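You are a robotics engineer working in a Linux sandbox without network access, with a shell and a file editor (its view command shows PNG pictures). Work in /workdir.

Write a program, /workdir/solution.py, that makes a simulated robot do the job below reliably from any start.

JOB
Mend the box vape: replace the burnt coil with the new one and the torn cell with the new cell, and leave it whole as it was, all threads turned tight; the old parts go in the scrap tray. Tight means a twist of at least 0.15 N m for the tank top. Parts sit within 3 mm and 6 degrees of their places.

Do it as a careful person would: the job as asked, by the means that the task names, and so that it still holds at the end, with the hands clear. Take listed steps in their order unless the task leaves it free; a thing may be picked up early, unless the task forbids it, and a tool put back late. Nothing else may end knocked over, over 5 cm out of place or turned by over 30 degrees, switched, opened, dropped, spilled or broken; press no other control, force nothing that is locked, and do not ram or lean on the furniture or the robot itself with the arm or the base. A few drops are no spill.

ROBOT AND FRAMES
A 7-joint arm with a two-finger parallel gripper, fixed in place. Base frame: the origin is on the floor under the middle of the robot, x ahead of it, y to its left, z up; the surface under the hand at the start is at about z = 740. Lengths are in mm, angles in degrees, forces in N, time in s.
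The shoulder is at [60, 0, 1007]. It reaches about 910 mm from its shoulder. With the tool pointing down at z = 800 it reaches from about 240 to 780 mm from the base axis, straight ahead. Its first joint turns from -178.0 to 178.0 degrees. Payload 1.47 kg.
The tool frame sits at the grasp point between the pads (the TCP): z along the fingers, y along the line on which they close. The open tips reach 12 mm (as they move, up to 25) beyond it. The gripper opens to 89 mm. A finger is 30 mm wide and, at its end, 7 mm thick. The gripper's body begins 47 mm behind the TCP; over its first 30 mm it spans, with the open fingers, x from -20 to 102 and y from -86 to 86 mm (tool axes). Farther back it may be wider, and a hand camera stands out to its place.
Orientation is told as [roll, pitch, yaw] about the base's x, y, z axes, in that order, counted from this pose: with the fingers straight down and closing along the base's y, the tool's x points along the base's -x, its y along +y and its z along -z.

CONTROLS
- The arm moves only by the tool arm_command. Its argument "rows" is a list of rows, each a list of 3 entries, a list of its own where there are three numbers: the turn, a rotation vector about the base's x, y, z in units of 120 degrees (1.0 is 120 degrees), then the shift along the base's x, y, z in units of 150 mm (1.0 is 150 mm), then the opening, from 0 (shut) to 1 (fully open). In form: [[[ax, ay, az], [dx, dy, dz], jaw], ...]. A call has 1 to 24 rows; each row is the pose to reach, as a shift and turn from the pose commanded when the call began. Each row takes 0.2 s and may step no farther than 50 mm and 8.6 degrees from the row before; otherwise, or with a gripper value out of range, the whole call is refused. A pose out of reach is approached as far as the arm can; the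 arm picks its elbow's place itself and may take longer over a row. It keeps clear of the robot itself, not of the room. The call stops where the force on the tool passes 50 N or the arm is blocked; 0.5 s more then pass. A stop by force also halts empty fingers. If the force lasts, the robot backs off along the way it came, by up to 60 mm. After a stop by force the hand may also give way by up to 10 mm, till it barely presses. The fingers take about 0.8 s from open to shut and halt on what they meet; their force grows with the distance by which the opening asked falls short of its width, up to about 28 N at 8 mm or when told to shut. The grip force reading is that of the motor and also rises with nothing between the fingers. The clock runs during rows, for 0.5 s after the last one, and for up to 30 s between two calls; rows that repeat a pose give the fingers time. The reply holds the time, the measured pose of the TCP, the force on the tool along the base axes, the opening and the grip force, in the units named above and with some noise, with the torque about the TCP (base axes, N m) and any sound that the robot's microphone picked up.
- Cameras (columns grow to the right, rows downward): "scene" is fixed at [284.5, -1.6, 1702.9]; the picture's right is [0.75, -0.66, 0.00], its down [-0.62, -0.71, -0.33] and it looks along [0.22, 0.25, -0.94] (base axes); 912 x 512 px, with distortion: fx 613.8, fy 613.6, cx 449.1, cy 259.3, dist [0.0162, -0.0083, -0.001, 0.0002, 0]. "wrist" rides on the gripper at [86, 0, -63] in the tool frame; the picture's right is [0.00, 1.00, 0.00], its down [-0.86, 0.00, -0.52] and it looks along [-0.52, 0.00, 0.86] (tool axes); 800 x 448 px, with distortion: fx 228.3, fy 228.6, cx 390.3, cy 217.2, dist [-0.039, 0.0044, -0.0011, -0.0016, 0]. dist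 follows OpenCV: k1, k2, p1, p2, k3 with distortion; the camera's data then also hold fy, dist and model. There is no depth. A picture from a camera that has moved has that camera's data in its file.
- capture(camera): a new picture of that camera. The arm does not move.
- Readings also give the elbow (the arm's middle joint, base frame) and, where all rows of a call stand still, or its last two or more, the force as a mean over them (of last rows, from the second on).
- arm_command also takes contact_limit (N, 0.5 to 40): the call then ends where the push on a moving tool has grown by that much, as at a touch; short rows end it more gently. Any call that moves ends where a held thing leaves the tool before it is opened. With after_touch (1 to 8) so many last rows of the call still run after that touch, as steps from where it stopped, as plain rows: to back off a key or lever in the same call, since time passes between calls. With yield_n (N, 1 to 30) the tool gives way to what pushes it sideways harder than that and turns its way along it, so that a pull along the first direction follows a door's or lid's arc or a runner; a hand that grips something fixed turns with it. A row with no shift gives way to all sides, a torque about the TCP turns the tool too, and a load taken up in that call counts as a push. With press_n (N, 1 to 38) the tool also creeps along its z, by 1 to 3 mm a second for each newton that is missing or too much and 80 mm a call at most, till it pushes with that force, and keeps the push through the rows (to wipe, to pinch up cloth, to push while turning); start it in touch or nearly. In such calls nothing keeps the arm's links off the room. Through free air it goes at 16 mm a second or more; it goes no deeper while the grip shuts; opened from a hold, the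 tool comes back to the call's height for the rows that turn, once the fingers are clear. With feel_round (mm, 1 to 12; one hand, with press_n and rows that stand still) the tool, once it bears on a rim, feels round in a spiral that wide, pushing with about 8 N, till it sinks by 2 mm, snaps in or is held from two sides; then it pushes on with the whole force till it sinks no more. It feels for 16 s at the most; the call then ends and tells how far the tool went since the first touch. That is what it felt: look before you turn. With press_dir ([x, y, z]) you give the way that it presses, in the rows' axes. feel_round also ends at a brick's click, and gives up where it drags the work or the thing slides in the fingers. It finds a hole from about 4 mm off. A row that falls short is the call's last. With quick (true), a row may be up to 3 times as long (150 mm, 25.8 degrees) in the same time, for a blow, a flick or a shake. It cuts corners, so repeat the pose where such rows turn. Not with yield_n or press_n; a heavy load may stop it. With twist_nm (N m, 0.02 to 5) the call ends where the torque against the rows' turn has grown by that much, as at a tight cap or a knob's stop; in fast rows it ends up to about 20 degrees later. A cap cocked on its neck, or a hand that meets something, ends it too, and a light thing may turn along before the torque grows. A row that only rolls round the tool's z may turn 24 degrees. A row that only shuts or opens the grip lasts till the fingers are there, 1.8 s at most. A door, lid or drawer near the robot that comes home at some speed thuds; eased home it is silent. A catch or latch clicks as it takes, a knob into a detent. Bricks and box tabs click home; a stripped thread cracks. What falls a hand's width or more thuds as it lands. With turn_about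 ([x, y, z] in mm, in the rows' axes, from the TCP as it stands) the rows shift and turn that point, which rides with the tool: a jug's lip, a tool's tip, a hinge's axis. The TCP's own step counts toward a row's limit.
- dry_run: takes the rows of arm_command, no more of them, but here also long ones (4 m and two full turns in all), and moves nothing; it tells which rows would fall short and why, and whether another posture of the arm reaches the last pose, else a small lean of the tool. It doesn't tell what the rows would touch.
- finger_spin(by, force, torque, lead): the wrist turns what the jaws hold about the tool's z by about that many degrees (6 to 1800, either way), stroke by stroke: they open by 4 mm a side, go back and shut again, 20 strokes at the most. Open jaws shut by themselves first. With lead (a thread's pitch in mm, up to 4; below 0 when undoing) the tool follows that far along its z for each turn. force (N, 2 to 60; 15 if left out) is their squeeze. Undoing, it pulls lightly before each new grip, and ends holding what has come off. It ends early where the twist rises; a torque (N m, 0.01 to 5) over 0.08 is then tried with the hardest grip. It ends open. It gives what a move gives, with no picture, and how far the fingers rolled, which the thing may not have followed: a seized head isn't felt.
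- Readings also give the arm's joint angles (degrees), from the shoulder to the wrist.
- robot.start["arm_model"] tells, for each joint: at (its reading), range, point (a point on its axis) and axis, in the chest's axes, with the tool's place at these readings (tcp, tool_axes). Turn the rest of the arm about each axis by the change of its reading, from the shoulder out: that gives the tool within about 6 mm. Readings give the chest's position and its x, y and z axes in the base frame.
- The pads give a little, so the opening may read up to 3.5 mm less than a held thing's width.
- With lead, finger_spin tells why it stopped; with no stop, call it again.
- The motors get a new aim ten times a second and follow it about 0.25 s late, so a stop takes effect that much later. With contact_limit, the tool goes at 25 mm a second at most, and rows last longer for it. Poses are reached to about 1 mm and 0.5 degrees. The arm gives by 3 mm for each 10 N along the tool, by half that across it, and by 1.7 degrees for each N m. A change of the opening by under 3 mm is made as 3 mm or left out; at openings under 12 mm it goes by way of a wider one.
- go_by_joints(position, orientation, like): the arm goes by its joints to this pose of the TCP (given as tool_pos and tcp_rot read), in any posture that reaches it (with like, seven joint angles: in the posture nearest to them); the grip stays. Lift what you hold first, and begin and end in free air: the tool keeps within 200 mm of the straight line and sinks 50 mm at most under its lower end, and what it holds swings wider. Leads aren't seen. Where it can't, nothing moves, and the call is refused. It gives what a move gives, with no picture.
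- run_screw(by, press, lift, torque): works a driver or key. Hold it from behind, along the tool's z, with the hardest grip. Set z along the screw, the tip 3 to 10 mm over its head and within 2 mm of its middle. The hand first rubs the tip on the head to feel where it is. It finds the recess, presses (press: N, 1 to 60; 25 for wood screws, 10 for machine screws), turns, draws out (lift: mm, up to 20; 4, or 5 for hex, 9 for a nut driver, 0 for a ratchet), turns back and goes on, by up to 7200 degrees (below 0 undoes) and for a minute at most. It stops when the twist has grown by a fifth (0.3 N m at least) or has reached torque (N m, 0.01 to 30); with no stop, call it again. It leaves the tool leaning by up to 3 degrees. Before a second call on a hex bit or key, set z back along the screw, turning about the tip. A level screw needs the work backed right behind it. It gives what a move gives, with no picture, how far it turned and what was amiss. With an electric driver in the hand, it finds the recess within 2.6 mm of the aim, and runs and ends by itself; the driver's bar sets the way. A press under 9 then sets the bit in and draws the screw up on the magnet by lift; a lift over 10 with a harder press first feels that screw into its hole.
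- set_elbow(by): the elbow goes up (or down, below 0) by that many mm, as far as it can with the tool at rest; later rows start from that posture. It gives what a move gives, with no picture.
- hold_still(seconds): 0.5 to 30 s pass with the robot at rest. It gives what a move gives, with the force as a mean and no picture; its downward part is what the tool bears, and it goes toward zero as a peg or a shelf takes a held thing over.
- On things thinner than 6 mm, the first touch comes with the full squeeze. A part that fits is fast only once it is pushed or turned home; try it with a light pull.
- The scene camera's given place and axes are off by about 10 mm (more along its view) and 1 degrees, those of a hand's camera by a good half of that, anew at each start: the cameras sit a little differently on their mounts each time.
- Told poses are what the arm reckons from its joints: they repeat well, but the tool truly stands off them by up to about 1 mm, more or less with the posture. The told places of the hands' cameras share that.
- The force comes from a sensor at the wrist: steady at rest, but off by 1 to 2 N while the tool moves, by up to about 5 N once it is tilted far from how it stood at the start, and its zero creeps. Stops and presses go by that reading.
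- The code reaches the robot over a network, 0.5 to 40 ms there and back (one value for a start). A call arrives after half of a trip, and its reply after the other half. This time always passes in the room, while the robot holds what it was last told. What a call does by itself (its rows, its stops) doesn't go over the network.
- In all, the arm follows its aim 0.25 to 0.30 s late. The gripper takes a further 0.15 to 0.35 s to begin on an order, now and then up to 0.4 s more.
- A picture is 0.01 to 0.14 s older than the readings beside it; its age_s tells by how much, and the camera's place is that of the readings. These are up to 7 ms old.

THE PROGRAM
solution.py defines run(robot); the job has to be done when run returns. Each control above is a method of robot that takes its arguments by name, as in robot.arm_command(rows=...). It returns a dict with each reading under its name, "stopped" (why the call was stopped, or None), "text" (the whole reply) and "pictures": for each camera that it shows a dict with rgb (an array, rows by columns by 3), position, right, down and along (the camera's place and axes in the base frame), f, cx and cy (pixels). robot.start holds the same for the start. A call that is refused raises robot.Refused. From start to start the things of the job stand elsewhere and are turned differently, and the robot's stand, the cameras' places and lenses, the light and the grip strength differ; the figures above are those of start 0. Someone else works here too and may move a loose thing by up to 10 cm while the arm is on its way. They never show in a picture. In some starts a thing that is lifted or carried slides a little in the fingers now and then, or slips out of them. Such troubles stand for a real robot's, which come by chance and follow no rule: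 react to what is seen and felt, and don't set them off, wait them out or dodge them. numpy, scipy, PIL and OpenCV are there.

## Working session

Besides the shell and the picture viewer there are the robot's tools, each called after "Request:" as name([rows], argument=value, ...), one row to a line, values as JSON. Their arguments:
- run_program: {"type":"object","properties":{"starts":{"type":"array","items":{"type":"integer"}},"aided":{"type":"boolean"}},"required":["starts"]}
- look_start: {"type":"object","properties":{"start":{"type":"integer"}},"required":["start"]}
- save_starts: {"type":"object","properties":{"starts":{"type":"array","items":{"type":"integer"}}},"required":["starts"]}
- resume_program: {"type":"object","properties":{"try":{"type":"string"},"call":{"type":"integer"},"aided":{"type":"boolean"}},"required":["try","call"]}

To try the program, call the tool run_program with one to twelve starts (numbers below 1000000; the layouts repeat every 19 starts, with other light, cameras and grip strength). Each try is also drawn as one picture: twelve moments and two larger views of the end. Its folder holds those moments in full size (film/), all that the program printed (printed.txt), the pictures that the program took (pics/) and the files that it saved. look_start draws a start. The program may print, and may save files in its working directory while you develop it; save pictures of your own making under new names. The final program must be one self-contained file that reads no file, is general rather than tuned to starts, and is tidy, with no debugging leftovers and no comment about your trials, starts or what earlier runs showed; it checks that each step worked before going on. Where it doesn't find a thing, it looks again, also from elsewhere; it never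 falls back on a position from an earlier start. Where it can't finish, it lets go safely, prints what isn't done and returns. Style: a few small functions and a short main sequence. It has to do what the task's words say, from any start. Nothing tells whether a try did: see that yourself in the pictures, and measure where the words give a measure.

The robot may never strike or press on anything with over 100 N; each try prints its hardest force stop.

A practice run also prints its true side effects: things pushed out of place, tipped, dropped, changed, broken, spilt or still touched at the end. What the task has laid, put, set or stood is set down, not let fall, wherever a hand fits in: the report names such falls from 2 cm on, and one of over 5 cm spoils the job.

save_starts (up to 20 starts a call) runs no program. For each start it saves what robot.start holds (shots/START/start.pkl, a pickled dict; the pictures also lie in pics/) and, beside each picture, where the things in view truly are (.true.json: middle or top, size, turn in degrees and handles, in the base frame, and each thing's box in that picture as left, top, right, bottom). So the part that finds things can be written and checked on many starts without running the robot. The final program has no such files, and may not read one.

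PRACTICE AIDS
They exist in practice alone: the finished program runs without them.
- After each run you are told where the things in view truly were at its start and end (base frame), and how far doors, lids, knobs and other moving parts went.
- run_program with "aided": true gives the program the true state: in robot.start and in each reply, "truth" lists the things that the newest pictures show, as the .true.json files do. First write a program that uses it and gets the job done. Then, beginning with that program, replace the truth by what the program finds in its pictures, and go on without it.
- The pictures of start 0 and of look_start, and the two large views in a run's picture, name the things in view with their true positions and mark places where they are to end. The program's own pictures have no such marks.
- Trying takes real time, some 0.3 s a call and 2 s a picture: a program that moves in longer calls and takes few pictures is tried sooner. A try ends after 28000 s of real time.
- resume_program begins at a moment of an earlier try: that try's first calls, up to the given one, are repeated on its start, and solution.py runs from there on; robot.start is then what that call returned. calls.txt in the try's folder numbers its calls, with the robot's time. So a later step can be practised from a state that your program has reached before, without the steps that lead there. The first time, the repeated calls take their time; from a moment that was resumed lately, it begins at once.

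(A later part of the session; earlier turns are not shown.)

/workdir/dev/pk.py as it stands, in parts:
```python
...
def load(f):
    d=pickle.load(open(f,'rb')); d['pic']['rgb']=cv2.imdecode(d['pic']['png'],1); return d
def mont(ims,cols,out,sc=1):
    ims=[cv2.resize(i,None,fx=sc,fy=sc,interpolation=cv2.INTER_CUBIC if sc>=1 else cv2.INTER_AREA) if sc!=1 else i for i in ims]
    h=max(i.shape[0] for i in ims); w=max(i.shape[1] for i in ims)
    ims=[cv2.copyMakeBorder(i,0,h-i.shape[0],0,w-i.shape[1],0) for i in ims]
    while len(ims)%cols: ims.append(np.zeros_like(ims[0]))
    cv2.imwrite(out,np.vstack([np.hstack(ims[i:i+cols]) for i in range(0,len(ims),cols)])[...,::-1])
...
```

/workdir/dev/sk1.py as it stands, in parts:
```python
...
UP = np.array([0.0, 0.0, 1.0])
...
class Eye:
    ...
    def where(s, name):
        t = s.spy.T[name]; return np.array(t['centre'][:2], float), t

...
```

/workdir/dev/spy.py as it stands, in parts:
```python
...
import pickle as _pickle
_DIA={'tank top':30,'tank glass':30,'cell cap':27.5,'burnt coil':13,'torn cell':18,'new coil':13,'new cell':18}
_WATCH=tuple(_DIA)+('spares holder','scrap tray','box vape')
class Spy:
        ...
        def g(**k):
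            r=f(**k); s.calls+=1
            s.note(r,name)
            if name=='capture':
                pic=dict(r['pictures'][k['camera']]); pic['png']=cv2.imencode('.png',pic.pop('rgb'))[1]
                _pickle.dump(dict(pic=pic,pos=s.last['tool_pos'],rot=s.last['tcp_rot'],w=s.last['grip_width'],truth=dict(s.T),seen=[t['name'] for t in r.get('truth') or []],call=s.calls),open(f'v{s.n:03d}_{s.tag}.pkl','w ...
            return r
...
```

View /tmp/a.png

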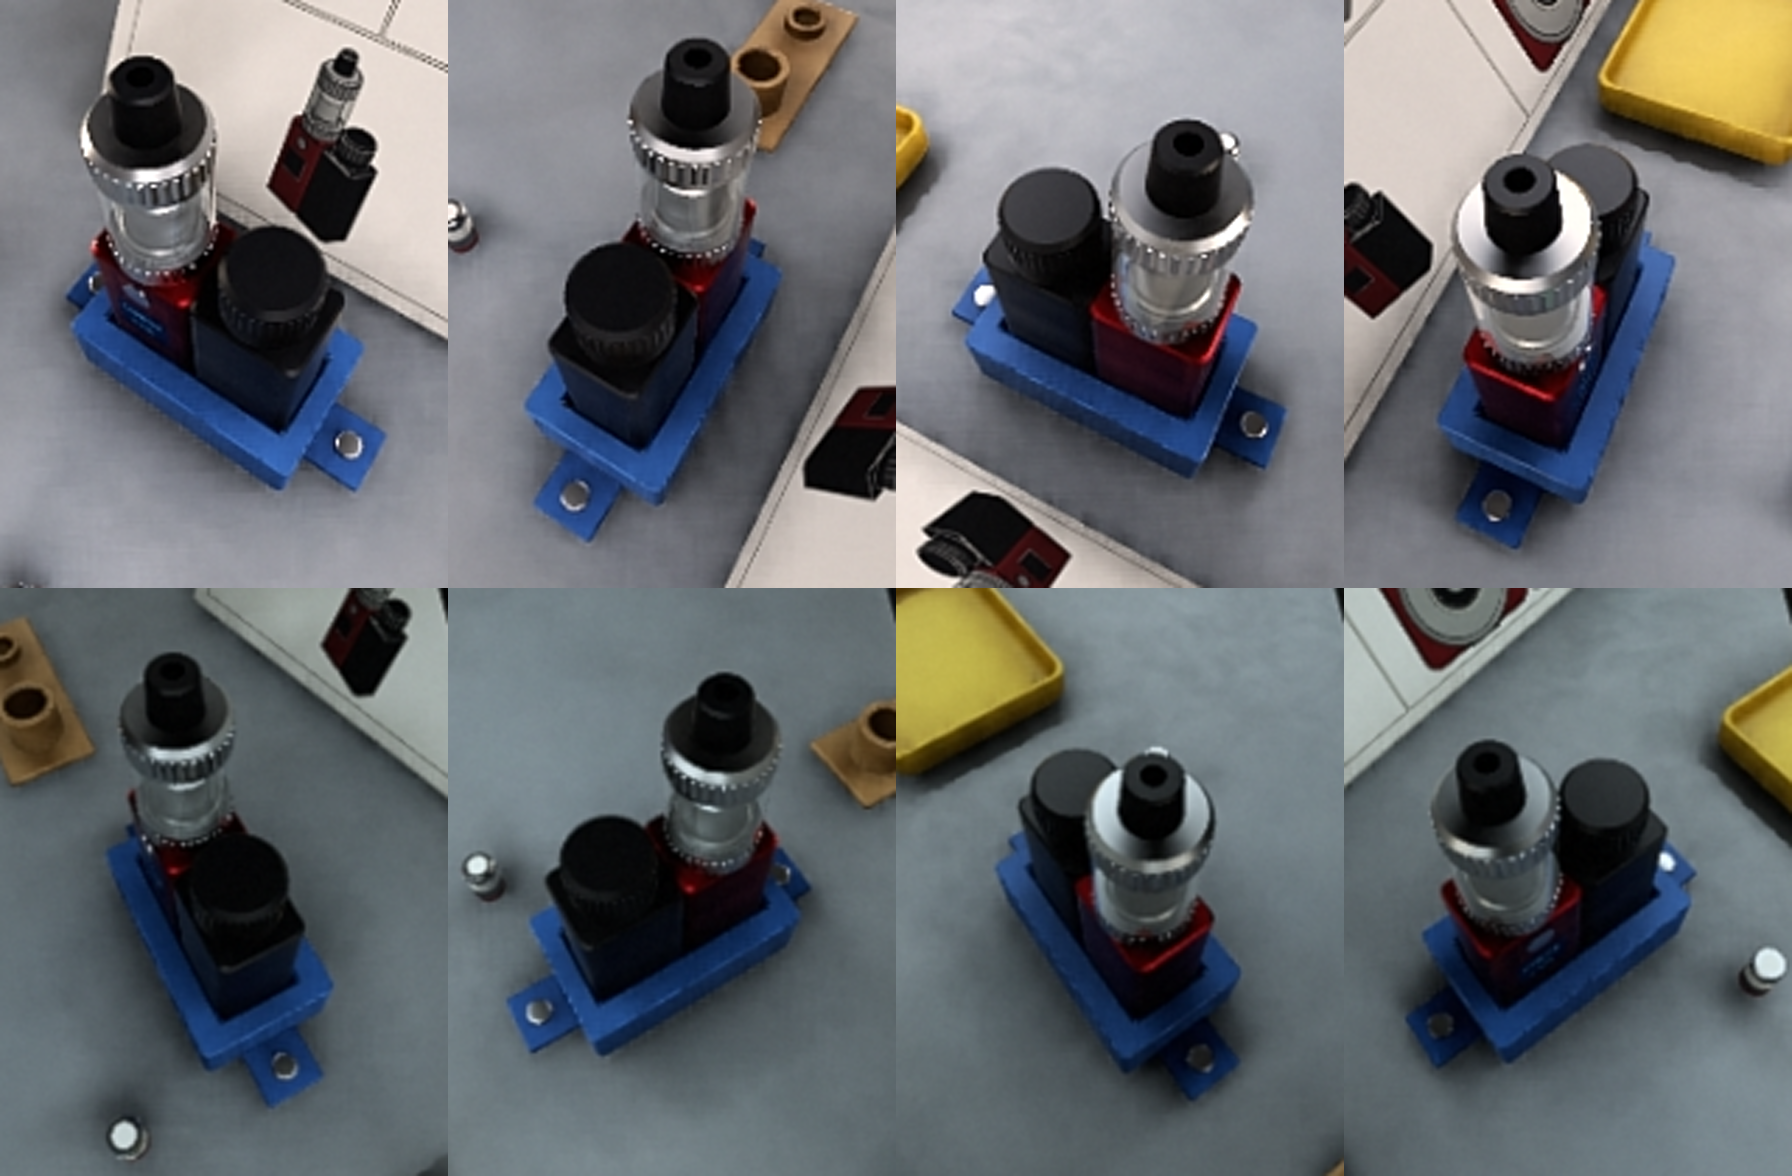

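```bash
cd /workdir/dev; cat > vis0.py <<'EOF'
import cv2, numpy as np
from scipy.spatial.transform import Rotation as Rot
TABLE=740.0; UP=np.array([0,0,1.0])
def heading(a):
    a=np.radians(a); return np.stack([np.cos(a),np.sin(a),0*a],-1)
def unit(v): return v/(np.linalg.norm(v,axis=-1,keepdims=True)+1e-9)
def blur(im,s): return cv2.GaussianBlur(im,(0,0),s) if s else im
def sample(im,uv):
    uv=np.asarray(uv,np.float32); flat=uv.reshape(-1,2); n=len(flat)
    pad=np.resize(flat,(n//1000+1,1000,2))
    return cv2.remap(im,pad,None,cv2.INTER_LINEAR).reshape(-1,*im.shape[2:])[:n].reshape(*uv.shape[:-1],*im.shape[2:])
class View:
    def __init__(s,pic,mount=np.zeros(6)):
        s.K=np.array([[pic['f'],0,pic['cx']],[0,pic['fy'],pic['cy']],[0,0,1]])
        s.rgb=cv2.undistort(pic['rgb'],s.K,np.array(pic['dist'])).astype(np.float32)
        s.told=np.array(pic['position'],float),np.array([pic['right'],pic['down'],pic['along']],float)
        s.remount(mount)
        gy,gx=np.gradient(blur(s.rgb,0.7),axis=(0,1))
        xx,yy,xy=(gx*gx).sum(2),(gy*gy).sum(2),(gx*gy).sum(2)
        p=xx+yy; s.noise=np.median(p)
        s.edges=np.dstack([yy-xx,-2*xy])/(cv2.dilate(p,np.ones((3,3)))+4*s.noise+1)[...,None]
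    def remount(s,m):
        s.place=s.told[0]+m[:3]@s.told[1]; s.axes=Rot.from_rotvec(m[3:],degrees=True).as_matrix().T@s.told[1]
    def pixels(s,X):
        p=(X-s.place)@(s.K@s.axes).T
        return p[...,:2]/np.maximum(p[...,2:],1)
    def follow(s,X,T,edges=None):
        uv=s.pixels(X); d=s.pixels(X+T)-uv; u,v=d[...,0],d[...,1]
        e=sample(s.edges if edges is None else edges,uv)
        return (e[...,0]*(u*u-v*v)+e[...,1]*2*u*v)/(u*u+v*v+1e-6)
def climb(score,start,spread,n=120,rounds=12,seed=0):
    rng=np.random.default_rng(seed); mean=np.array(start,float); L=np.diag(np.array(spread,float))
    for _ in range(rounds):
        z=rng.normal(size=(n//2,len(mean))); z=np.r_[z,-z]
        best=z[np.argsort(-score(mean+z@L.T))[:n//6]]
        mean=mean+L@best.mean(0); L=L@np.linalg.cholesky(0.7*best.T@best/len(best)+0.15*np.eye(len(mean)))
    return mean
EOF
cat > cal0.py <<'EOF'
from vis0 import *; from pk import *
import sys,time
from scipy.optimize import least_squares
# name: kind, x, half length, half width, z0, z1
G=dict(sl=46,sw=25,sz=773,tl=68,tw=11,tz=743,bl=36,bw=15,bz=820,cr=14,cz=839,cr2=12.5,cz2=841,rr=15,rz=868,dr=7.5,dz=887,ir=3.2,br=8,bz2=873)
def solids(g): return [('b',0,g['sl'],g['sw'],740,g['sz']),('b',0,g['tl'],g['tw'],740,g['tz']),('b',0,g['bl'],g['bw'],773,g['bz']),('c',18,g['cr'],0,820,g['cz']),('c',18,g['cr2'],0,838,g['cz2']),('c',-18,g['rr'],0,820,g['rz']),('c',-18,g['dr'],0,873,g['dz']),('c',-18,g['ir'],0,885,g['dz']),('c',-18,g['br'],0,868,g['bz2'])]
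def wires(g):
    P=[];T=[];I=[]
    for k,(kind,x,a,b,z0,z1) in enumerate(solids(g)):
        if kind=='b':
            for z in ((z0,z1) if k==0 else (z1,)):
                for s in (-1,1):
                    for t in np.linspace(-.9,.9,(24,40,14)[k]): P.append([t*a,s*b,z]);T.append([1,0,0]);I.append(k*10+(z==z1))
                    for t in np.linspace(-.8,.8,(12,8,6)[k]): P.append([s*a,t*b,z]);T.append([0,1,0]);I.append(k*10+(z==z1))
            if k==2:
                for i in(-1,1):
                    for j in(-1,1):
                        for z in np.linspace(778,816,8): P.append([i*(a-1),j*(b-1),z]);T.append([0,0,1]);I.append(22)
        else:
            for q in np.arange(0,360,12 if a>5 else 30): P.append(np.array([x,0,z1])+a*heading(q));T.append(heading(q+90.));I.append(k*10)
    return np.array(P,float),np.array(T,float),np.array(I)
def visible(P,cam,g):
    Q=P[:,None]+unit(cam-P)[:,None]*np.arange(1.5,150,1.5)[:,None]; hid=np.zeros(len(P),bool)
    for kind,x,a,b,z0,z1 in solids(g):
        ins=(np.abs(Q[...,0])<a-.3)&(np.abs(Q[...,1])<b-.3) if kind=='b' else np.hypot(Q[...,0]-x,Q[...,1])<a-.3
        hid|=(ins&(Q[...,2]>z0)&(Q[...,2]<z1-.3)).any(1)
    return ~hid
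def frame(p): return Rot.from_euler('z',p[2],degrees=True).as_matrix(),np.array([p[0],p[1],0])
def calib(views,p0,g,log=False):
    P,T,I=wires(g); R,c=frame(p0); vis=[visible(P,(v.place-c)@R,g) for v in views]
    prior=np.array([4,4,4,.5,.5,.5])
    def score(H,fields):
        out=[]
        for h in H:
            R,c=frame(h); s=0
            for v,m,f in zip(views,vis,fields):
                v.remount(h[3:]); s+=v.follow(P[m]@R.T+c,T[m]@R.T,f).mean()
            out.append(s/len(views)-2e-4*((h[3:]/prior)**2).sum())
        return np.array(out)
    h=np.r_[p0,np.zeros(6)]
    for sg,sp in ((2.5,1),(1,.3),(0,.1)):
        F=[blur(v.edges,sg) for v in views]
        h=climb(lambda H:score(H,F),h,np.r_[2,2,2,prior]*sp,n=72,rounds=12)
    return h,score([h],F)[0],vis
RUNS=[f'../runs/026_start{s}' for s in (3,4,6,7,10,11,12,13,14,15,17,18)]+[f'../runs/025_start{s}' for s in (19,20,27)]
if __name__=='__main__':
    out={};ims=[]
    for r in RUNS:
        D=[load(f) for f in sorted(glob.glob(r+'/v*_survey.pkl'))]; V=[View(d['pic']) for d in D]
        t=D[-1]['truth']['box vape']; p=np.array([*t['centre'][:2],t['yaw']]); t0=time.time()
        h,s,vis=calib(V,p+[2,-2,2],G); out[r]=h
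        print(r[-8:],(h[:3]-p).round(2),h[3:].round(2),round(s,3),round(time.time()-t0,1),'noise',round(float(V[0].noise),1))
        if len(ims)<8:
            P,T,I=wires(G);R,c=frame(h)
            for v,m in zip(V,vis):
                im=cv2.resize(v.rgb[88:298,310:470].astype(np.uint8),None,fx=2.8,fy=2.8,interpolation=cv2.INTER_CUBIC)
                for q in (v.pixels(P[m]@R.T+c)-[310,88]+.5)*2.8-.5: cv2.circle(im,tuple(np.round(q).astype(int)),1,(0,255,0),-1)
                ims.append(im[::-1,::-1])
    pickle.dump(out,open('cal.pkl','wb')); mont(ims,4,'/tmp/a.png')
EOF
python cal0.py
```

```text
6_start3 [-0.17 -0.61  0.11] [-2.38 -4.77  7.94 -0.49 -0.06  0.17] 0.374 0.9 noise 2.0
6_start4 [-0.2   0.04  0.57] [ 0.54 -1.88  3.46 -0.65  0.23  0.04] 0.42 0.8 noise 3.7
6_start6 [ 0.17 -0.35 -1.3 ] [ 8.87 -8.18 13.02 -0.37  0.16  0.6 ] 0.37 0.9 noise 3.0
6_start7 [ 0.24 -0.2   1.17] [ -0.38   3.07 -10.72   0.05   0.76  -0.09] 0.381 0.8 noise 1.8
_start10 [ 0.36 -0.63  0.89] [ 0.59  1.11 -8.06 -0.62  0.63 -0.32] 0.388 0.8 noise 3.8
_start11 [-0.06 -0.49 -0.92] [ 5.66 -2.99  9.09 -0.61 -0.21  0.35] 0.392 0.8 noise 1.9
_start12 [ 0.27 -0.21  0.8 ] [ 3.51 -1.38 -1.44  0.2   0.67  0.21] 0.363 0.9 noise 3.4
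_start13 [ 0.28 -0.18  0.44] [-3.9  -3.43 -9.15 -0.37  0.5   0.21] 0.395 0.8 noise 1.6
_start14 [ 0.21 -0.68  0.63] [-6.68 -6.31 -2.24 -0.89  0.76 -0.05] 0.355 0.8 noise 3.8
_start15 [ 0.43 -0.85  0.46] [-5.25 -1.83  0.54 -1.03  0.94 -0.3 ] 0.378 0.8 noise 2.9
_start17 [1.   0.7  1.09] [-4.48 -5.62  4.24 -1.18 -0.16 -0.85] 0.351 0.8 noise 2.4
_start18 [-0.19 -0.49  0.31] [-2.57 -2.1  -1.33 -0.54  0.68  0.19] 0.374 0.9 noise 1.8
_start19 [-0.45  0.16  0.18] [ 0.84 -3.73 -8.77 -0.61  0.24 -0.86] 0.391 0.8 noise 2.0
_start20 [ 0.11 -0.73  0.75] [-1.15 -5.81  2.74 -0.23  0.66  0.17] 0.348 0.8 noise 3.9
_start27 [ 0.65  0.26 -0.19] [-3.35  0.48  3.6  -0.67  0.25 -0.14] 0.402 0.8 noise 4.1
```

View /tmp/a.png

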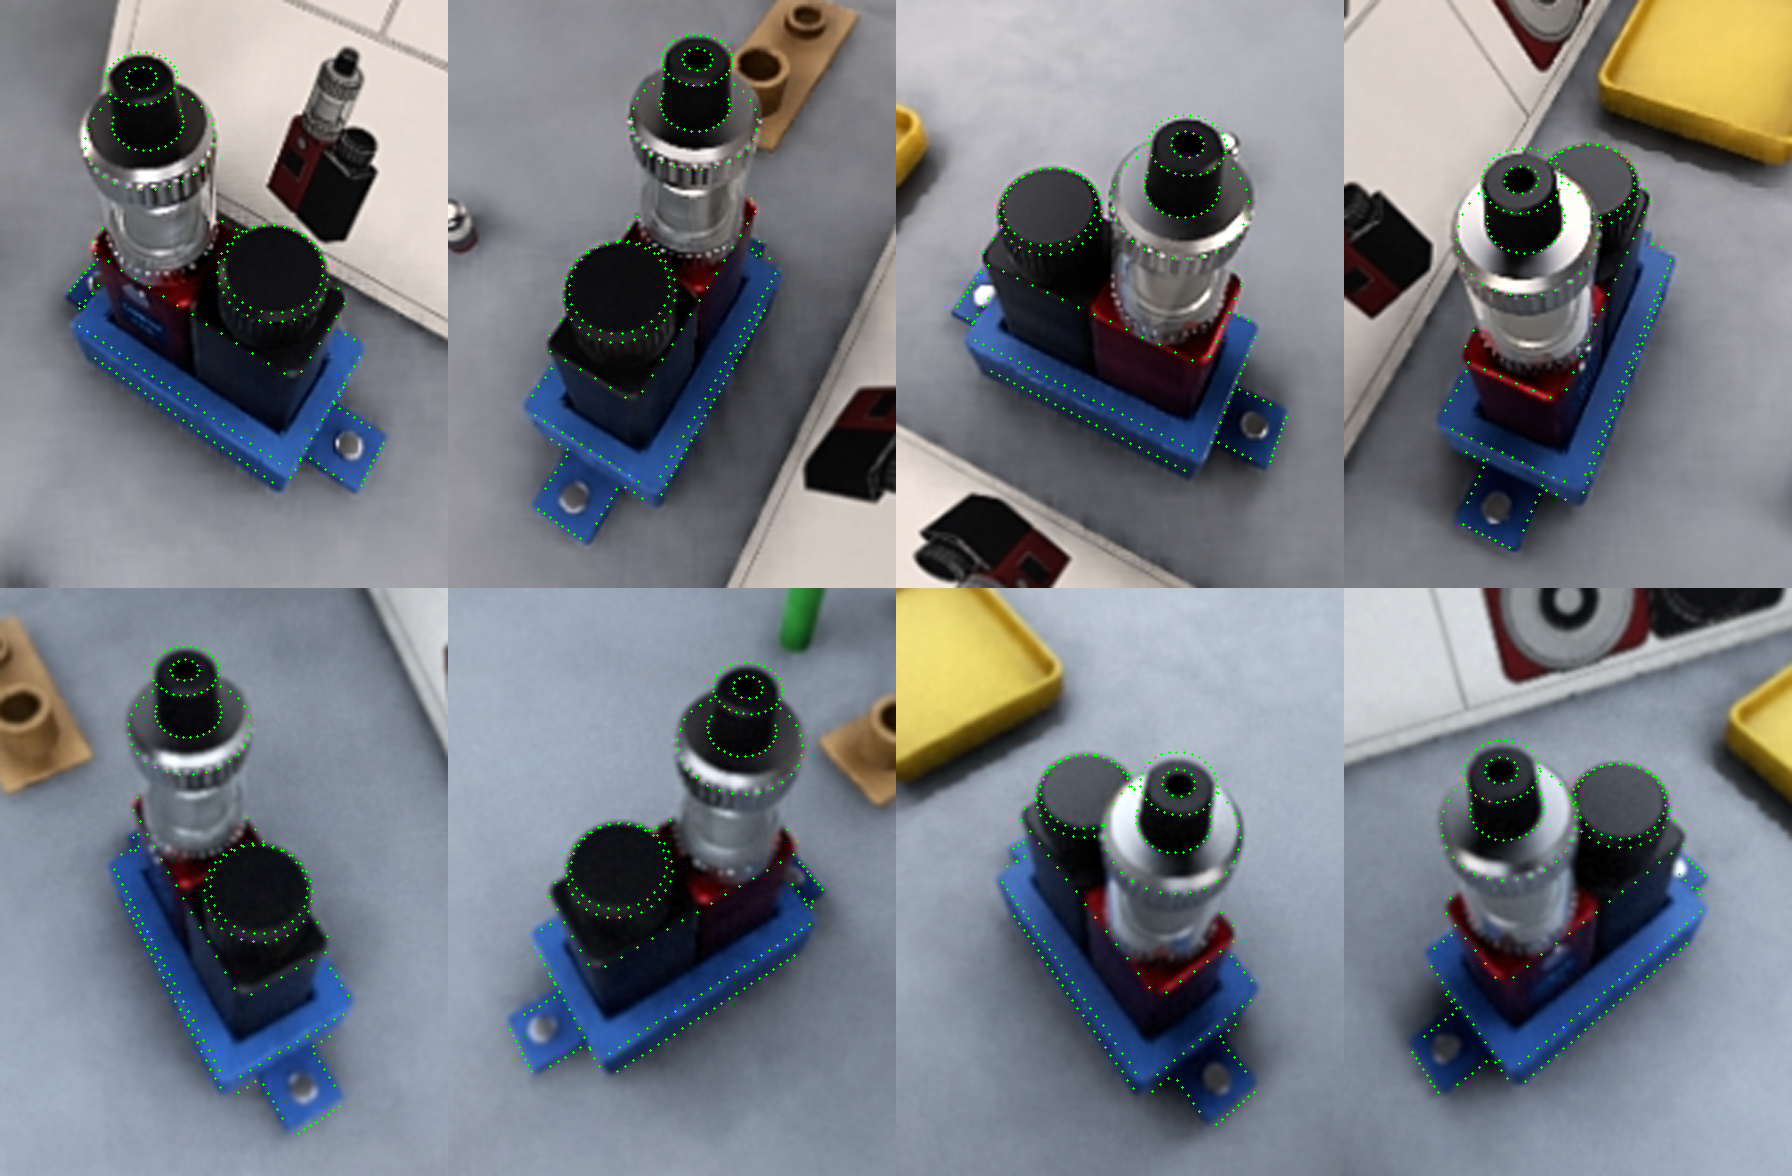

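```bash
cd /workdir/dev; cat > cal1.py <<'EOF'
from cal0 import *
from scipy.sparse import lil_matrix
H=pickle.load(open('cal.pkl','rb'))
class Lite(View): pass
keys=[k for k in G]
g=dict(G); g['sz']=770
DATA={}
for r in RUNS:
    fs=sorted(glob.glob(r+'/v*.pkl')); L=[]
    for f in fs:
        if any(k in f for k in('survey','high','far_','hover_tank_top','hover_cell_cap','left_')):
            v=View(load(f)['pic']); v.rgb=None; v.edges=v.edges.astype(np.float16); L.append((v,'survey' in f or 'high' in f))
    DATA[r]=L
def measure(g,H,R_=2.5):
    P,T,I=wires(g); obs=[]
    for k,r in enumerate(RUNS):
        R,c=frame(H[r])
        for v,full in DATA[r]:
            v.remount(H[r][3:]); m=visible(P,(v.place-c)@R,g)&(full|(I<20)); idx=np.where(m)[0]
            X=P[idx]@R.T+c; uv=v.pixels(X); d=unit(v.pixels(X+T[idx]@R.T)-uv); n=d[:,::-1]*[1,-1]
            s=np.arange(-R_,R_+.01,.25); e=sample(v.edges.astype(np.float32),uv[:,None]+n[:,None]*s[:,None])
            f=e[...,0]*(d[:,:1]**2-d[:,1:]**2)+e[...,1]*2*d[:,:1]*d[:,1:]
            j=f.argmax(1); pk=f.max(1); w=np.maximum(f-0.5*pk[:,None],0)*(np.abs(s-s[j][:,None])<1.3); off=(w*s).sum(1)/(w.sum(1)+1e-9)
            ok=(pk>.45)&(j>1)&(j<len(s)-2)&(uv[:,1]<300)
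            if ok.sum()>10: obs.append((k,v,idx[ok],uv[ok]+n[ok]*off[ok,None],n[ok]))
    return obs
for it in range(4):
    obs=measure(g,H,(3,2.5,2,2)[it])
    def res(x):
        gg=dict(zip(keys,x)); P,T,I=wires(gg); out=[]; hh=x[len(keys):].reshape(-1,9)
        for k,v,idx,q,n in obs:
            R,c=frame(hh[k]); v.remount(hh[k,3:]); out.append(((v.pixels(P[idx]@R.T+c)-q)*n).sum(1))
        return np.concatenate(out+[(x[:len(keys)]-[G[k] for k in keys])*.3,(hh[:,3:]/[5,5,5,.6,.6,.6]).ravel()*.5])
    x=np.r_[[g[k] for k in keys],np.concatenate([H[r] for r in RUNS])]
    own=np.concatenate([np.full(len(o[2]),o[0]) for o in obs]+[np.full(len(keys),-1),np.repeat(np.arange(len(RUNS)),6)])
    for _ in range(4):
        r0=res(x); J=np.zeros((len(r0),len(x)),np.float32)
        for i in range(len(keys)):
            y=x.copy(); y[i]+=.01; J[:,i]=(res(y)-r0)/.01
        for i in range(9):
            y=x.copy(); y[len(keys)+i::9]+=.01; d=(res(y)-r0)/.01; m=own>=0; J[np.where(m)[0],len(keys)+9*own[m]+i]=d[m]
        w=1/(1+(r0/.4)**2); w[-len(keys)-6*len(RUNS):]=1
        x-=np.linalg.solve(((J*w[:,None].astype(np.float32)).T@J).astype(float),J.T@(w*r0))
    g=dict(zip(keys,x)); H=dict(zip(RUNS,x[len(keys):].reshape(-1,9)))
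    print(len(r0),np.median(np.abs(r0)).round(3),{k:round(float(v),1) for k,v in g.items()})
for r in RUNS: print(r[-8:],H[r].round(2))
print(np.mean([H[r][3:] for r in RUNS],0).round(2))
pickle.dump((g,H),open('ref.pkl','wb'))
EOF
time python cal1.py
```

```text
21635 0.368 {'sl': 46.1, 'sw': 26.9, 'sz': 768.9, 'tl': 68.0, 'tw': 12.1, 'tz': 742.9, 'bl': 35.7, 'bw': 14.9, 'bz': 818.8, 'cr': 13.9, 'cz': 838.5, 'cr2': 12.3, 'cz2': 841.4, 'rr': 15.1, 'rz': 869.2, 'dr': 6.6, 'dz': 886.3, 'ir': 2.9, 'br': 7.8, 'bz2': 872.5}
22747 0.293 {'sl': 46.1, 'sw': 27.1, 'sz': 768.8, 'tl': 67.9, 'tw': 12.2, 'tz': 743.1, 'bl': 35.7, 'bw': 14.9, 'bz': 818.7, 'cr': 13.9, 'cz': 838.4, 'cr2': 12.2, 'cz2': 841.3, 'rr': 15.1, 'rz': 869.7, 'dr': 6.4, 'dz': 886.4, 'ir': 2.8, 'br': 7.9, 'bz2': 872.5}
22168 0.266 {'sl': 46.1, 'sw': 27.1, 'sz': 768.8, 'tl': 67.9, 'tw': 12.1, 'tz': 743.2, 'bl': 35.7, 'bw': 14.9, 'bz': 818.6, 'cr': 13.9, 'cz': 838.4, 'cr2': 12.2, 'cz2': 841.3, 'rr': 15.1, 'rz': 869.9, 'dr': 6.3, 'dz': 886.5, 'ir': 2.8, 'br': 7.9, 'bz2': 872.5}
22154 0.262 {'sl': 46.1, 'sw': 27.2, 'sz': 768.8, 'tl': 67.9, 'tw': 12.0, 'tz': 743.3, 'bl': 35.7, 'bw': 14.9, 'bz': 818.6, 'cr': 13.9, 'cz': 838.4, 'cr2': 12.2, 'cz2': 841.3, 'rr': 15.1, 'rz': 869.9, 'dr': 6.3, 'dz': 886.6, 'ir': 2.8, 'br': 7.9, 'bz2': 872.5}
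6_start3 [ 6.1995e+02 -1.7563e+02 -9.0060e+01 -1.7400e+00 -4.6300e+00  9.7800e+00
 -3.7000e-01 -3.1000e-01  4.1000e-01]
6_start4 [ 6.1985e+02  1.2516e+02 -8.9800e+01  1.4500e+00 -1.8000e-01  3.7900e+00
  7.0000e-02 -1.0000e-01  1.8000e-01]
6_start6 [ 5.7014e+02  7.4850e+01 -8.9440e+01  7.6700e+00 -7.1800e+00  1.3680e+01
  2.4000e-01  4.4000e-01 -1.0400e+00]
6_start7 [ 5.6996e+02  7.4640e+01 -9.0020e+01 -2.1000e-01  3.3200e+00 -9.0300e+00
  2.2000e-01  7.4000e-01  6.3000e-01]
_start10 [ 6.7045e+02  1.7447e+02 -8.9920e+01  2.1200e+00  2.7800e+00 -7.3300e+00
  6.0000e-02  9.0000e-02  1.0000e-01]
_start11 [ 6.1995e+02  3.2458e+02 -8.9960e+01  5.2600e+00 -1.8500e+00  8.6600e+00
  2.0000e-02 -6.0000e-02 -5.5000e-01]
_start12 [ 5.7029e+02  7.4760e+01 -9.0010e+01  4.2900e+00 -9.0000e-01  9.4000e-01
  3.9000e-01  3.9000e-01  5.6000e-01]
_start13 [ 5.7033e+02  1.2499e+02 -8.9670e+01 -3.5500e+00 -2.3500e+00 -8.9100e+00
  9.0000e-02  3.9000e-01 -9.0000e-02]
_start14 [ 5.7016e+02  2.2435e+02 -8.9870e+01 -6.0200e+00 -5.6300e+00 -3.0600e+00
 -4.5000e-01  5.0000e-01  3.7000e-01]
_start15 [ 6.2046e+02  1.7426e+02 -9.0270e+01 -3.3000e+00 -3.9000e-01  1.1500e+00
 -4.0000e-01  2.7000e-01  2.4000e-01]
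_start17 [ 4.9202e+02  4.5663e+02 -4.4760e+01 -4.4700e+00 -5.4400e+00  6.6300e+00
 -1.0300e+00 -5.0000e-02 -2.6000e-01]
_start18 [ 5.6982e+02  7.4700e+01 -8.9850e+01 -1.1200e+00 -7.9000e-01 -1.7400e+00
 -1.0000e-02  1.5000e-01  1.2000e-01]
_start19 [ 5.6975e+02  1.7523e+02 -8.9910e+01  1.2000e+00 -3.2600e+00 -9.6400e+00
 -3.0000e-01  1.1000e-01 -8.3000e-01]
_start20 [ 6.7008e+02  7.4540e+01 -9.0020e+01  4.4000e-01 -5.1600e+00  3.0900e+00
  1.4000e-01  8.0000e-02  5.1000e-01]
_start27 [ 4.9147e+02  4.5626e+02 -4.5110e+01 -3.7000e+00  2.0100e+00  4.0100e+00
  0.0000e+00  3.4000e-01 -5.2000e-01]
[-0.11 -1.98  0.8  -0.09  0.2  -0.01]
real	0m26.173s
user	0m21.892s
sys	0m2.689s
```

```bash
cd /workdir/dev; cat > prof.py <<'EOF'
from cal0 import *
g,H=pickle.load(open('ref.pkl','rb'))
parts={'new coil':(24,6.5),'tank glass':(30,15),'tank top':(54,15),'new cell':(65,9),'cell cap':(21,14)}
rows=[]
for n,(ht,rad) in parts.items():
    hs=np.arange(-4,ht+5,.5); rs=np.arange(.5,rad+4,.5); acc=np.zeros((3,len(hs),len(rs))); side=np.zeros((len(hs),3)); cnt=0
    for r in RUNS:
        for f in sorted(glob.glob(r+'/v*.pkl')):
            if not any(k+n.replace(' ','_') in f for k in('hover_','far_','around_','left_')): continue
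            d=load(f); t=d['truth'][n]
            if t['tilt']>2: continue
            v=View(d['pic'],H[r][3:]); c=np.array([*t['centre'][:2],740.]); e2=unit((v.place-c)*[1,1,0]); e1=np.cross(UP,e2)
            for k,phis in enumerate((np.linspace(-70,70,9),np.linspace(110,250,9),np.array([-90,90.]))):
                p=np.radians(phis)[:,None]; D=np.cos(p)*e2+np.sin(p)*e1; X=c+hs[:,None,None,None]*UP+rs[None,:,None,None]*D
                acc[k]+=v.follow(X,UP if k==2 else np.cross(UP,D)).mean(-1)
            cnt+=1
    acc/=cnt; im=np.hstack([np.pad(a[::-1],((0,0),(0,2)),constant_values=1) for a in acc]); im=cv2.resize((np.clip(im,0,.9)/.9*255).astype(np.uint8),None,fx=4,fy=5,interpolation=cv2.INTER_NEAREST)
    im=cv2.applyColorMap(im,cv2.COLORMAP_INFERNO)[...,::-1].copy()
    for h in range(0,ht+1,5): y=int((hs[-1]-h)*2*5+2); cv2.putText(im,str(h),(0,y+4),0,.35,(0,255,0),1)
    for k in range(3):
        for r in range(5,int(rad)+4,5): x=int(k*(len(rs)+2)*4+(r*2-1)*4+2); im[::4,x]=(0,255,255)
    rows.append(im)
mont(rows,5,'/tmp/a.png',.8)
EOF
python prof.py
```

```text
(no output)
```

View /tmp/a.png

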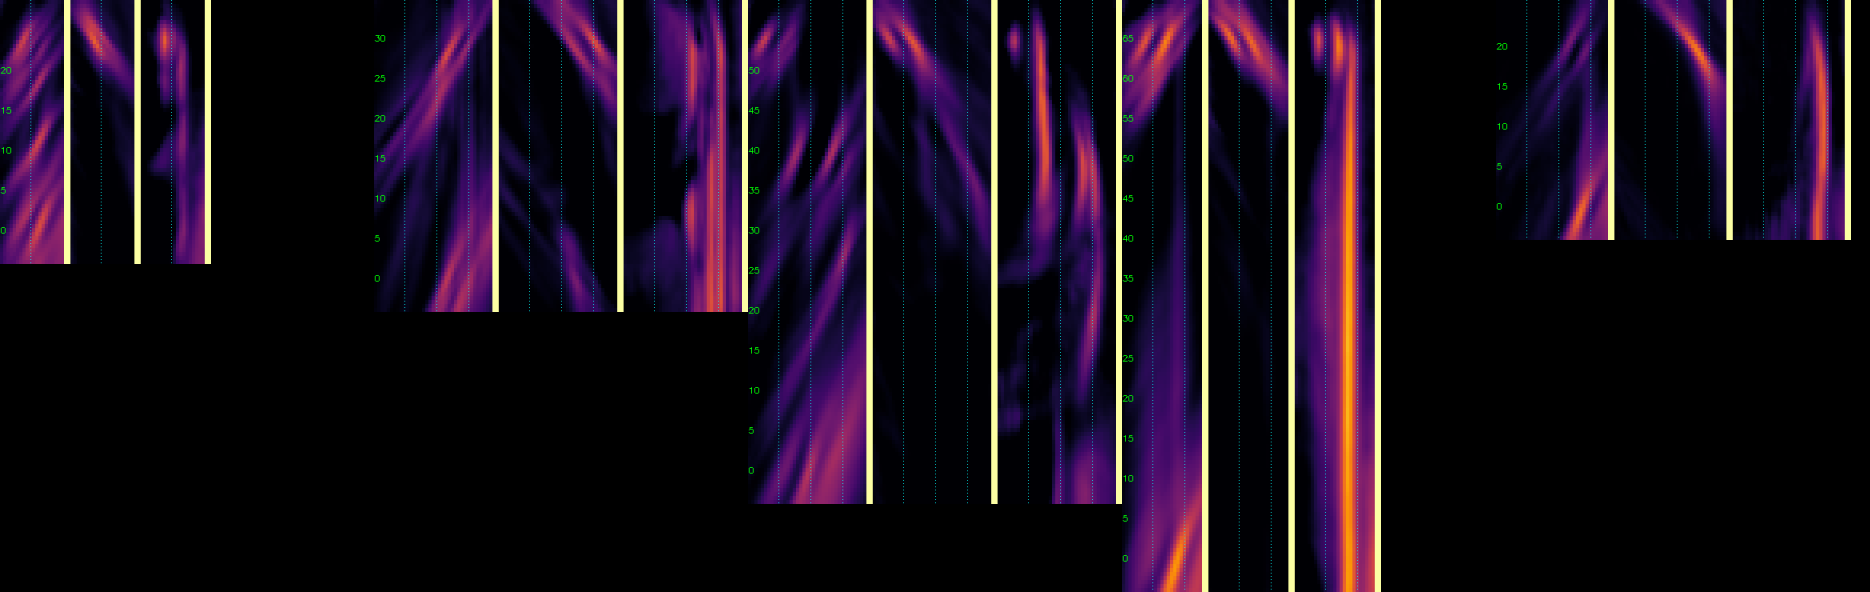

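```bash
cd /workdir/dev; cat > col.py <<'EOF'
from cal0 import *
g,H=pickle.load(open('ref.pkl','rb'))
def grey(v):
    c=v.rgb[10:230:3,150:650:3].reshape(-1,3); m=c.max(1); ok=((m-c.min(1))<0.33*m)&(m>45); return np.median(c[ok],0)
ims=[]
for n,ht,z in (('burnt coil',24,744),('torn cell',65,744)):
  for r in RUNS[:2]+RUNS[3:4]+RUNS[5:10]:
    f=glob.glob(r+'/v*left_'+n.replace(' ','_')+'.pkl')[0]; ims.append(load(f)['pic']['rgb'][::-1,::-1][165:265,365:455])
for tag in ('carry_tank_top','gripped_new_coil'):
  for r in RUNS[:2]+RUNS[3:4]+RUNS[5:10]:
    f=sorted(glob.glob(r+'/v*'+tag+'.pkl'))[-1]; ims.append(load(f)['pic']['rgb'][::-1,::-1][130:230,365:455])
mont(ims,8,'/tmp/a.png',2.5)
def feat(c,t):
    q=np.log((c+8)/(t+8)); return np.stack([q.mean(-1),q[...,0]-q[...,1],(q[...,0]+q[...,1])/2-q[...,2]],-1)
for n,z,pts in (('new coil',740,[(h,6.5) for h in (1,2,3,4,6,8,10,12,14,16,18,20)]+[(24,1)]),('burnt coil',744,[(h,6.5) for h in (2,8,14,19)]+[(24,1)]),('new cell',740,[(10,9),(50,9),(65,5.3),(65,1)]),('torn cell',744,[(h,9) for h in (10,30,45,55,60)]+[(65,5.3)]),('cell cap',740,[(10,14),(21,6)]),('tank top',740,[(5,9),(32,15),(46,7.5),(54,5)]),('tank glass',740,[(10,15),(22,15),(30,13.5)])):
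    A=[]
    for r in RUNS:
        for f in sorted(glob.glob(r+'/v*.pkl')):
            if not any(k+n.replace(' ','_') in f for k in('hover_','left_','far_')): continue
            d=load(f); v=View(d['pic'],H[r][3:]); c=np.array([*d['truth'][n]['centre'][:2],z]); e2=unit((v.place-c)*[1,1,0])
            A.append(feat(sample(v.rgb,v.pixels(np.array([c+h*UP+q*e2 for h,q in pts]))),grey(v)))
    A=np.array(A); print(n,len(A))
    for p,a in zip(pts,A.transpose(1,0,2)): print('  ',p,*[np.percentile(a[:,k],[10,50,90]).round(2) for k in range(3)])
EOF
python col.py
```

```text
new coil 32
   (1, 6.5) [-1.29 -1.02 -0.6 ] [0.06 0.14 0.35] [0.01 0.05 0.17]
   (2, 6.5) [-1.62 -1.11 -0.68] [0.08 0.23 0.78] [0.03 0.12 0.36]
   (3, 6.5) [-1.57 -1.15 -0.74] [0.08 0.31 0.93] [0.03 0.16 0.45]
   (4, 6.5) [-1.45 -1.15 -0.86] [0.08 0.32 0.76] [0.03 0.15 0.37]
   (6, 6.5) [-1.31 -1.08 -0.84] [0.04 0.13 0.34] [-0.01  0.05  0.19]
   (8, 6.5) [-1.23 -0.89 -0.64] [-0.03  0.04  0.22] [-0.05  0.03  0.15]
   (10, 6.5) [-1.1  -0.78 -0.25] [-0.04  0.04  0.12] [-0.    0.04  0.12]
   (12, 6.5) [-0.58 -0.01  0.29] [0.03 0.04 0.08] [0.05 0.08 0.11]
   (14, 6.5) [-0.35  0.14  0.37] [0.02 0.05 0.06] [0.05 0.09 0.12]
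   (16, 6.5) [-0.3   0.13  0.35] [0.02 0.04 0.06] [0.05 0.08 0.11]
   (18, 6.5) [-0.41  0.06  0.32] [0.02 0.04 0.06] [0.05 0.08 0.11]
   (20, 6.5) [-1.32 -0.64  0.06] [-0.04  0.02  0.07] [-0.04  0.04  0.1 ]
   (24, 1) [-0.33  0.39  0.65] [0.03 0.05 0.07] [0.05 0.09 0.11]
burnt coil 14
   (2, 6.5) [-2.13 -1.95 -1.61] [0.57 1.16 1.44] [1.02 1.38 1.99]
   (8, 6.5) [-2.04 -1.96 -1.91] [0.71 0.75 0.85] [1.01 1.14 1.47]
   (14, 6.5) [-2.46 -2.41 -2.25] [0.25 0.3  0.34] [0.31 0.39 0.51]
   (19, 6.5) [-2.26 -2.19 -2.05] [0.55 0.64 0.78] [0.64 0.85 1.09]
   (24, 1) [-2.11 -1.98 -1.75] [0.07 0.1  0.15] [0.09 0.13 0.17]
new cell 32
   (10, 9) [-1.05 -0.94 -0.74] [-1.01 -0.9  -0.72] [0.36 0.49 0.56]
   (50, 9) [-0.7  -0.58 -0.44] [-0.99 -0.91 -0.8 ] [0.41 0.5  0.55]
   (65, 5.3) [0.13 0.45 0.62] [0.01 0.04 0.05] [0.07 0.09 0.11]
   (65, 1) [-1.06 -0.19  0.42] [0.01 0.04 0.07] [0.01 0.05 0.09]
torn cell 13
   (10, 9) [-0.6  -0.49 -0.44] [0.78 0.83 0.88] [0.18 0.2  0.23]
   (30, 9) [-0.29 -0.22 -0.19] [0.71 0.81 0.84] [0.06 0.11 0.14]
   (45, 9) [-0.21 -0.16 -0.13] [0.69 0.79 0.85] [0.03 0.07 0.1 ]
   (55, 9) [-0.14  0.01  0.18] [0.2  0.35 0.64] [0.06 0.09 0.13]
   (60, 9) [0.12 0.18 0.24] [0.04 0.05 0.09] [0.07 0.09 0.1 ]
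   (65, 5.3) [0.04 0.24 0.32] [0.03 0.04 0.07] [0.06 0.07 0.09]
cell cap 35
   (10, 14) [-2.43 -2.18 -1.69] [-0.07 -0.01  0.1 ] [-0.11 -0.06  0.05]
   (21, 6) [-2.58 -2.   -1.6 ] [-0.03  0.03  0.07] [-0.09 -0.02  0.06]
tank top 41
   (5, 9) [-0.91 -0.82 -0.7 ] [-0.05 -0.03 -0.01] [-0.07 -0.04 -0.02]
   (32, 15) [-0.67 -0.53 -0.44] [-0.04 -0.02 -0.  ] [-0.06 -0.03 -0.01]
   (46, 7.5) [-2.66 -2.41 -2.29] [-0.04  0.02  0.09] [-0.06  0.01  0.08]
   (54, 5) [-2.3  -1.72 -1.02] [-0.02  0.02  0.07] [-0.07 -0.    0.04]
tank glass 43
   (10, 15) [-0.33 -0.25 -0.15] [-0.03 -0.02 -0.01] [-0.01  0.    0.02]
   (22, 15) [-0.31 -0.26 -0.21] [-0.03 -0.02 -0.  ] [-0.02  0.    0.02]
   (30, 13.5) [-0.27 -0.17 -0.09] [-0.02 -0.01  0.01] [-0.    0.01  0.03]
```

View /tmp/a.png

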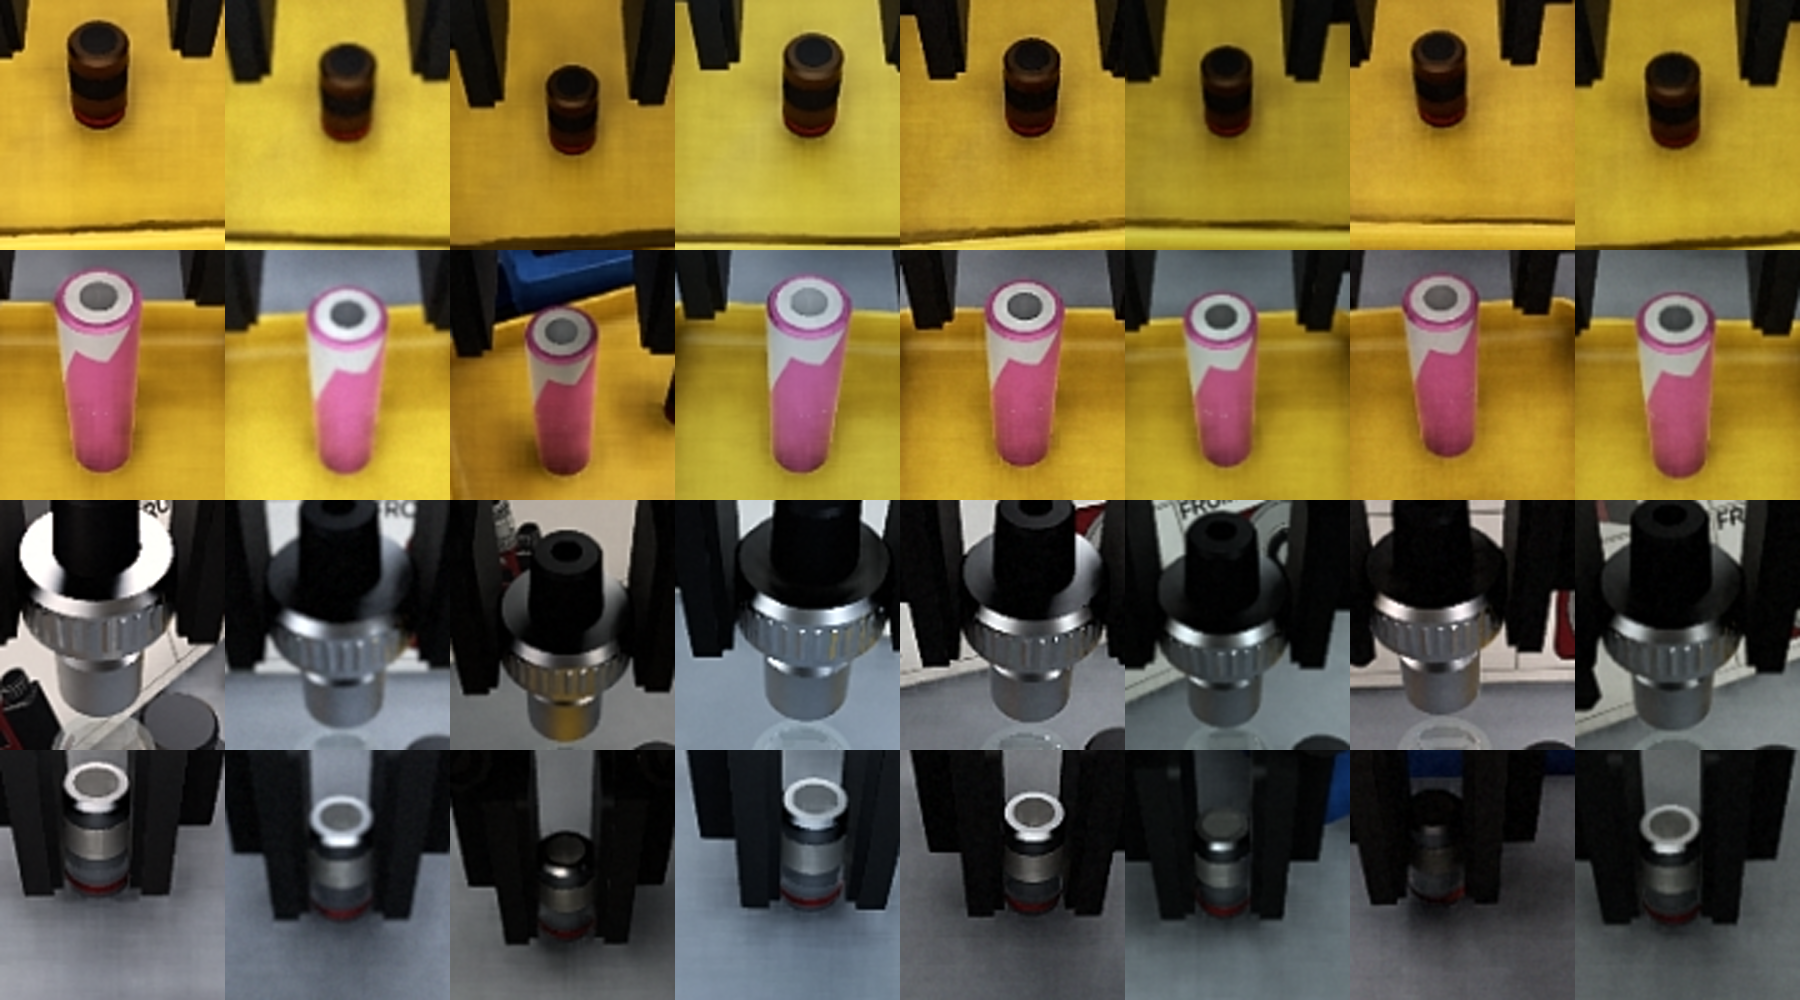

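```bash
cd /workdir/dev; cat > map0.py <<'EOF'
from cal0 import *
from scipy import ndimage as ndi
g,H=pickle.load(open('ref.pkl','rb'))
def tone(v):
    c=v.rgb[10:230:3,150:650:3].reshape(-1,3); m=c.max(1); t=np.median(c[((m-c.min(1))<0.33*m)&(m>45)],0)
    return (np.log((v.rgb+8)/(t+8))@np.array([[1/3,1,.5],[1/3,-1,.5],[1/3,0,-1]])).astype(np.float32)
ims=[]
for r in (RUNS[0],RUNS[3],RUNS[7],RUNS[10]):
    for tag in ('survey','far_tank_glass'):
        f=sorted(glob.glob(r+f'/v*{tag}.pkl'))[0]; v=View(load(f)['pic'],H[r][3:]); t=blur(tone(v),1.5)
        if tag=='survey':
            ims.append(v.rgb.astype(np.uint8)[::-1,::-1]); ims.append(np.clip(128+np.dstack([t[...,2]*800,t[...,0]*100,t[...,1]*800]),0,255).astype(np.uint8)[::-1,::-1])
        else:
            L=tone(v)[...,0]; e=np.abs(blur(L,.8)-blur(L,2.5)); ims.append(np.repeat(np.clip(blur(e,2)*12000,0,255).astype(np.uint8)[::-1,::-1,None],3,2))
mont(ims,3,'/tmp/a.png',.75)
EOF
python map0.py
```

```text
(no output)
```

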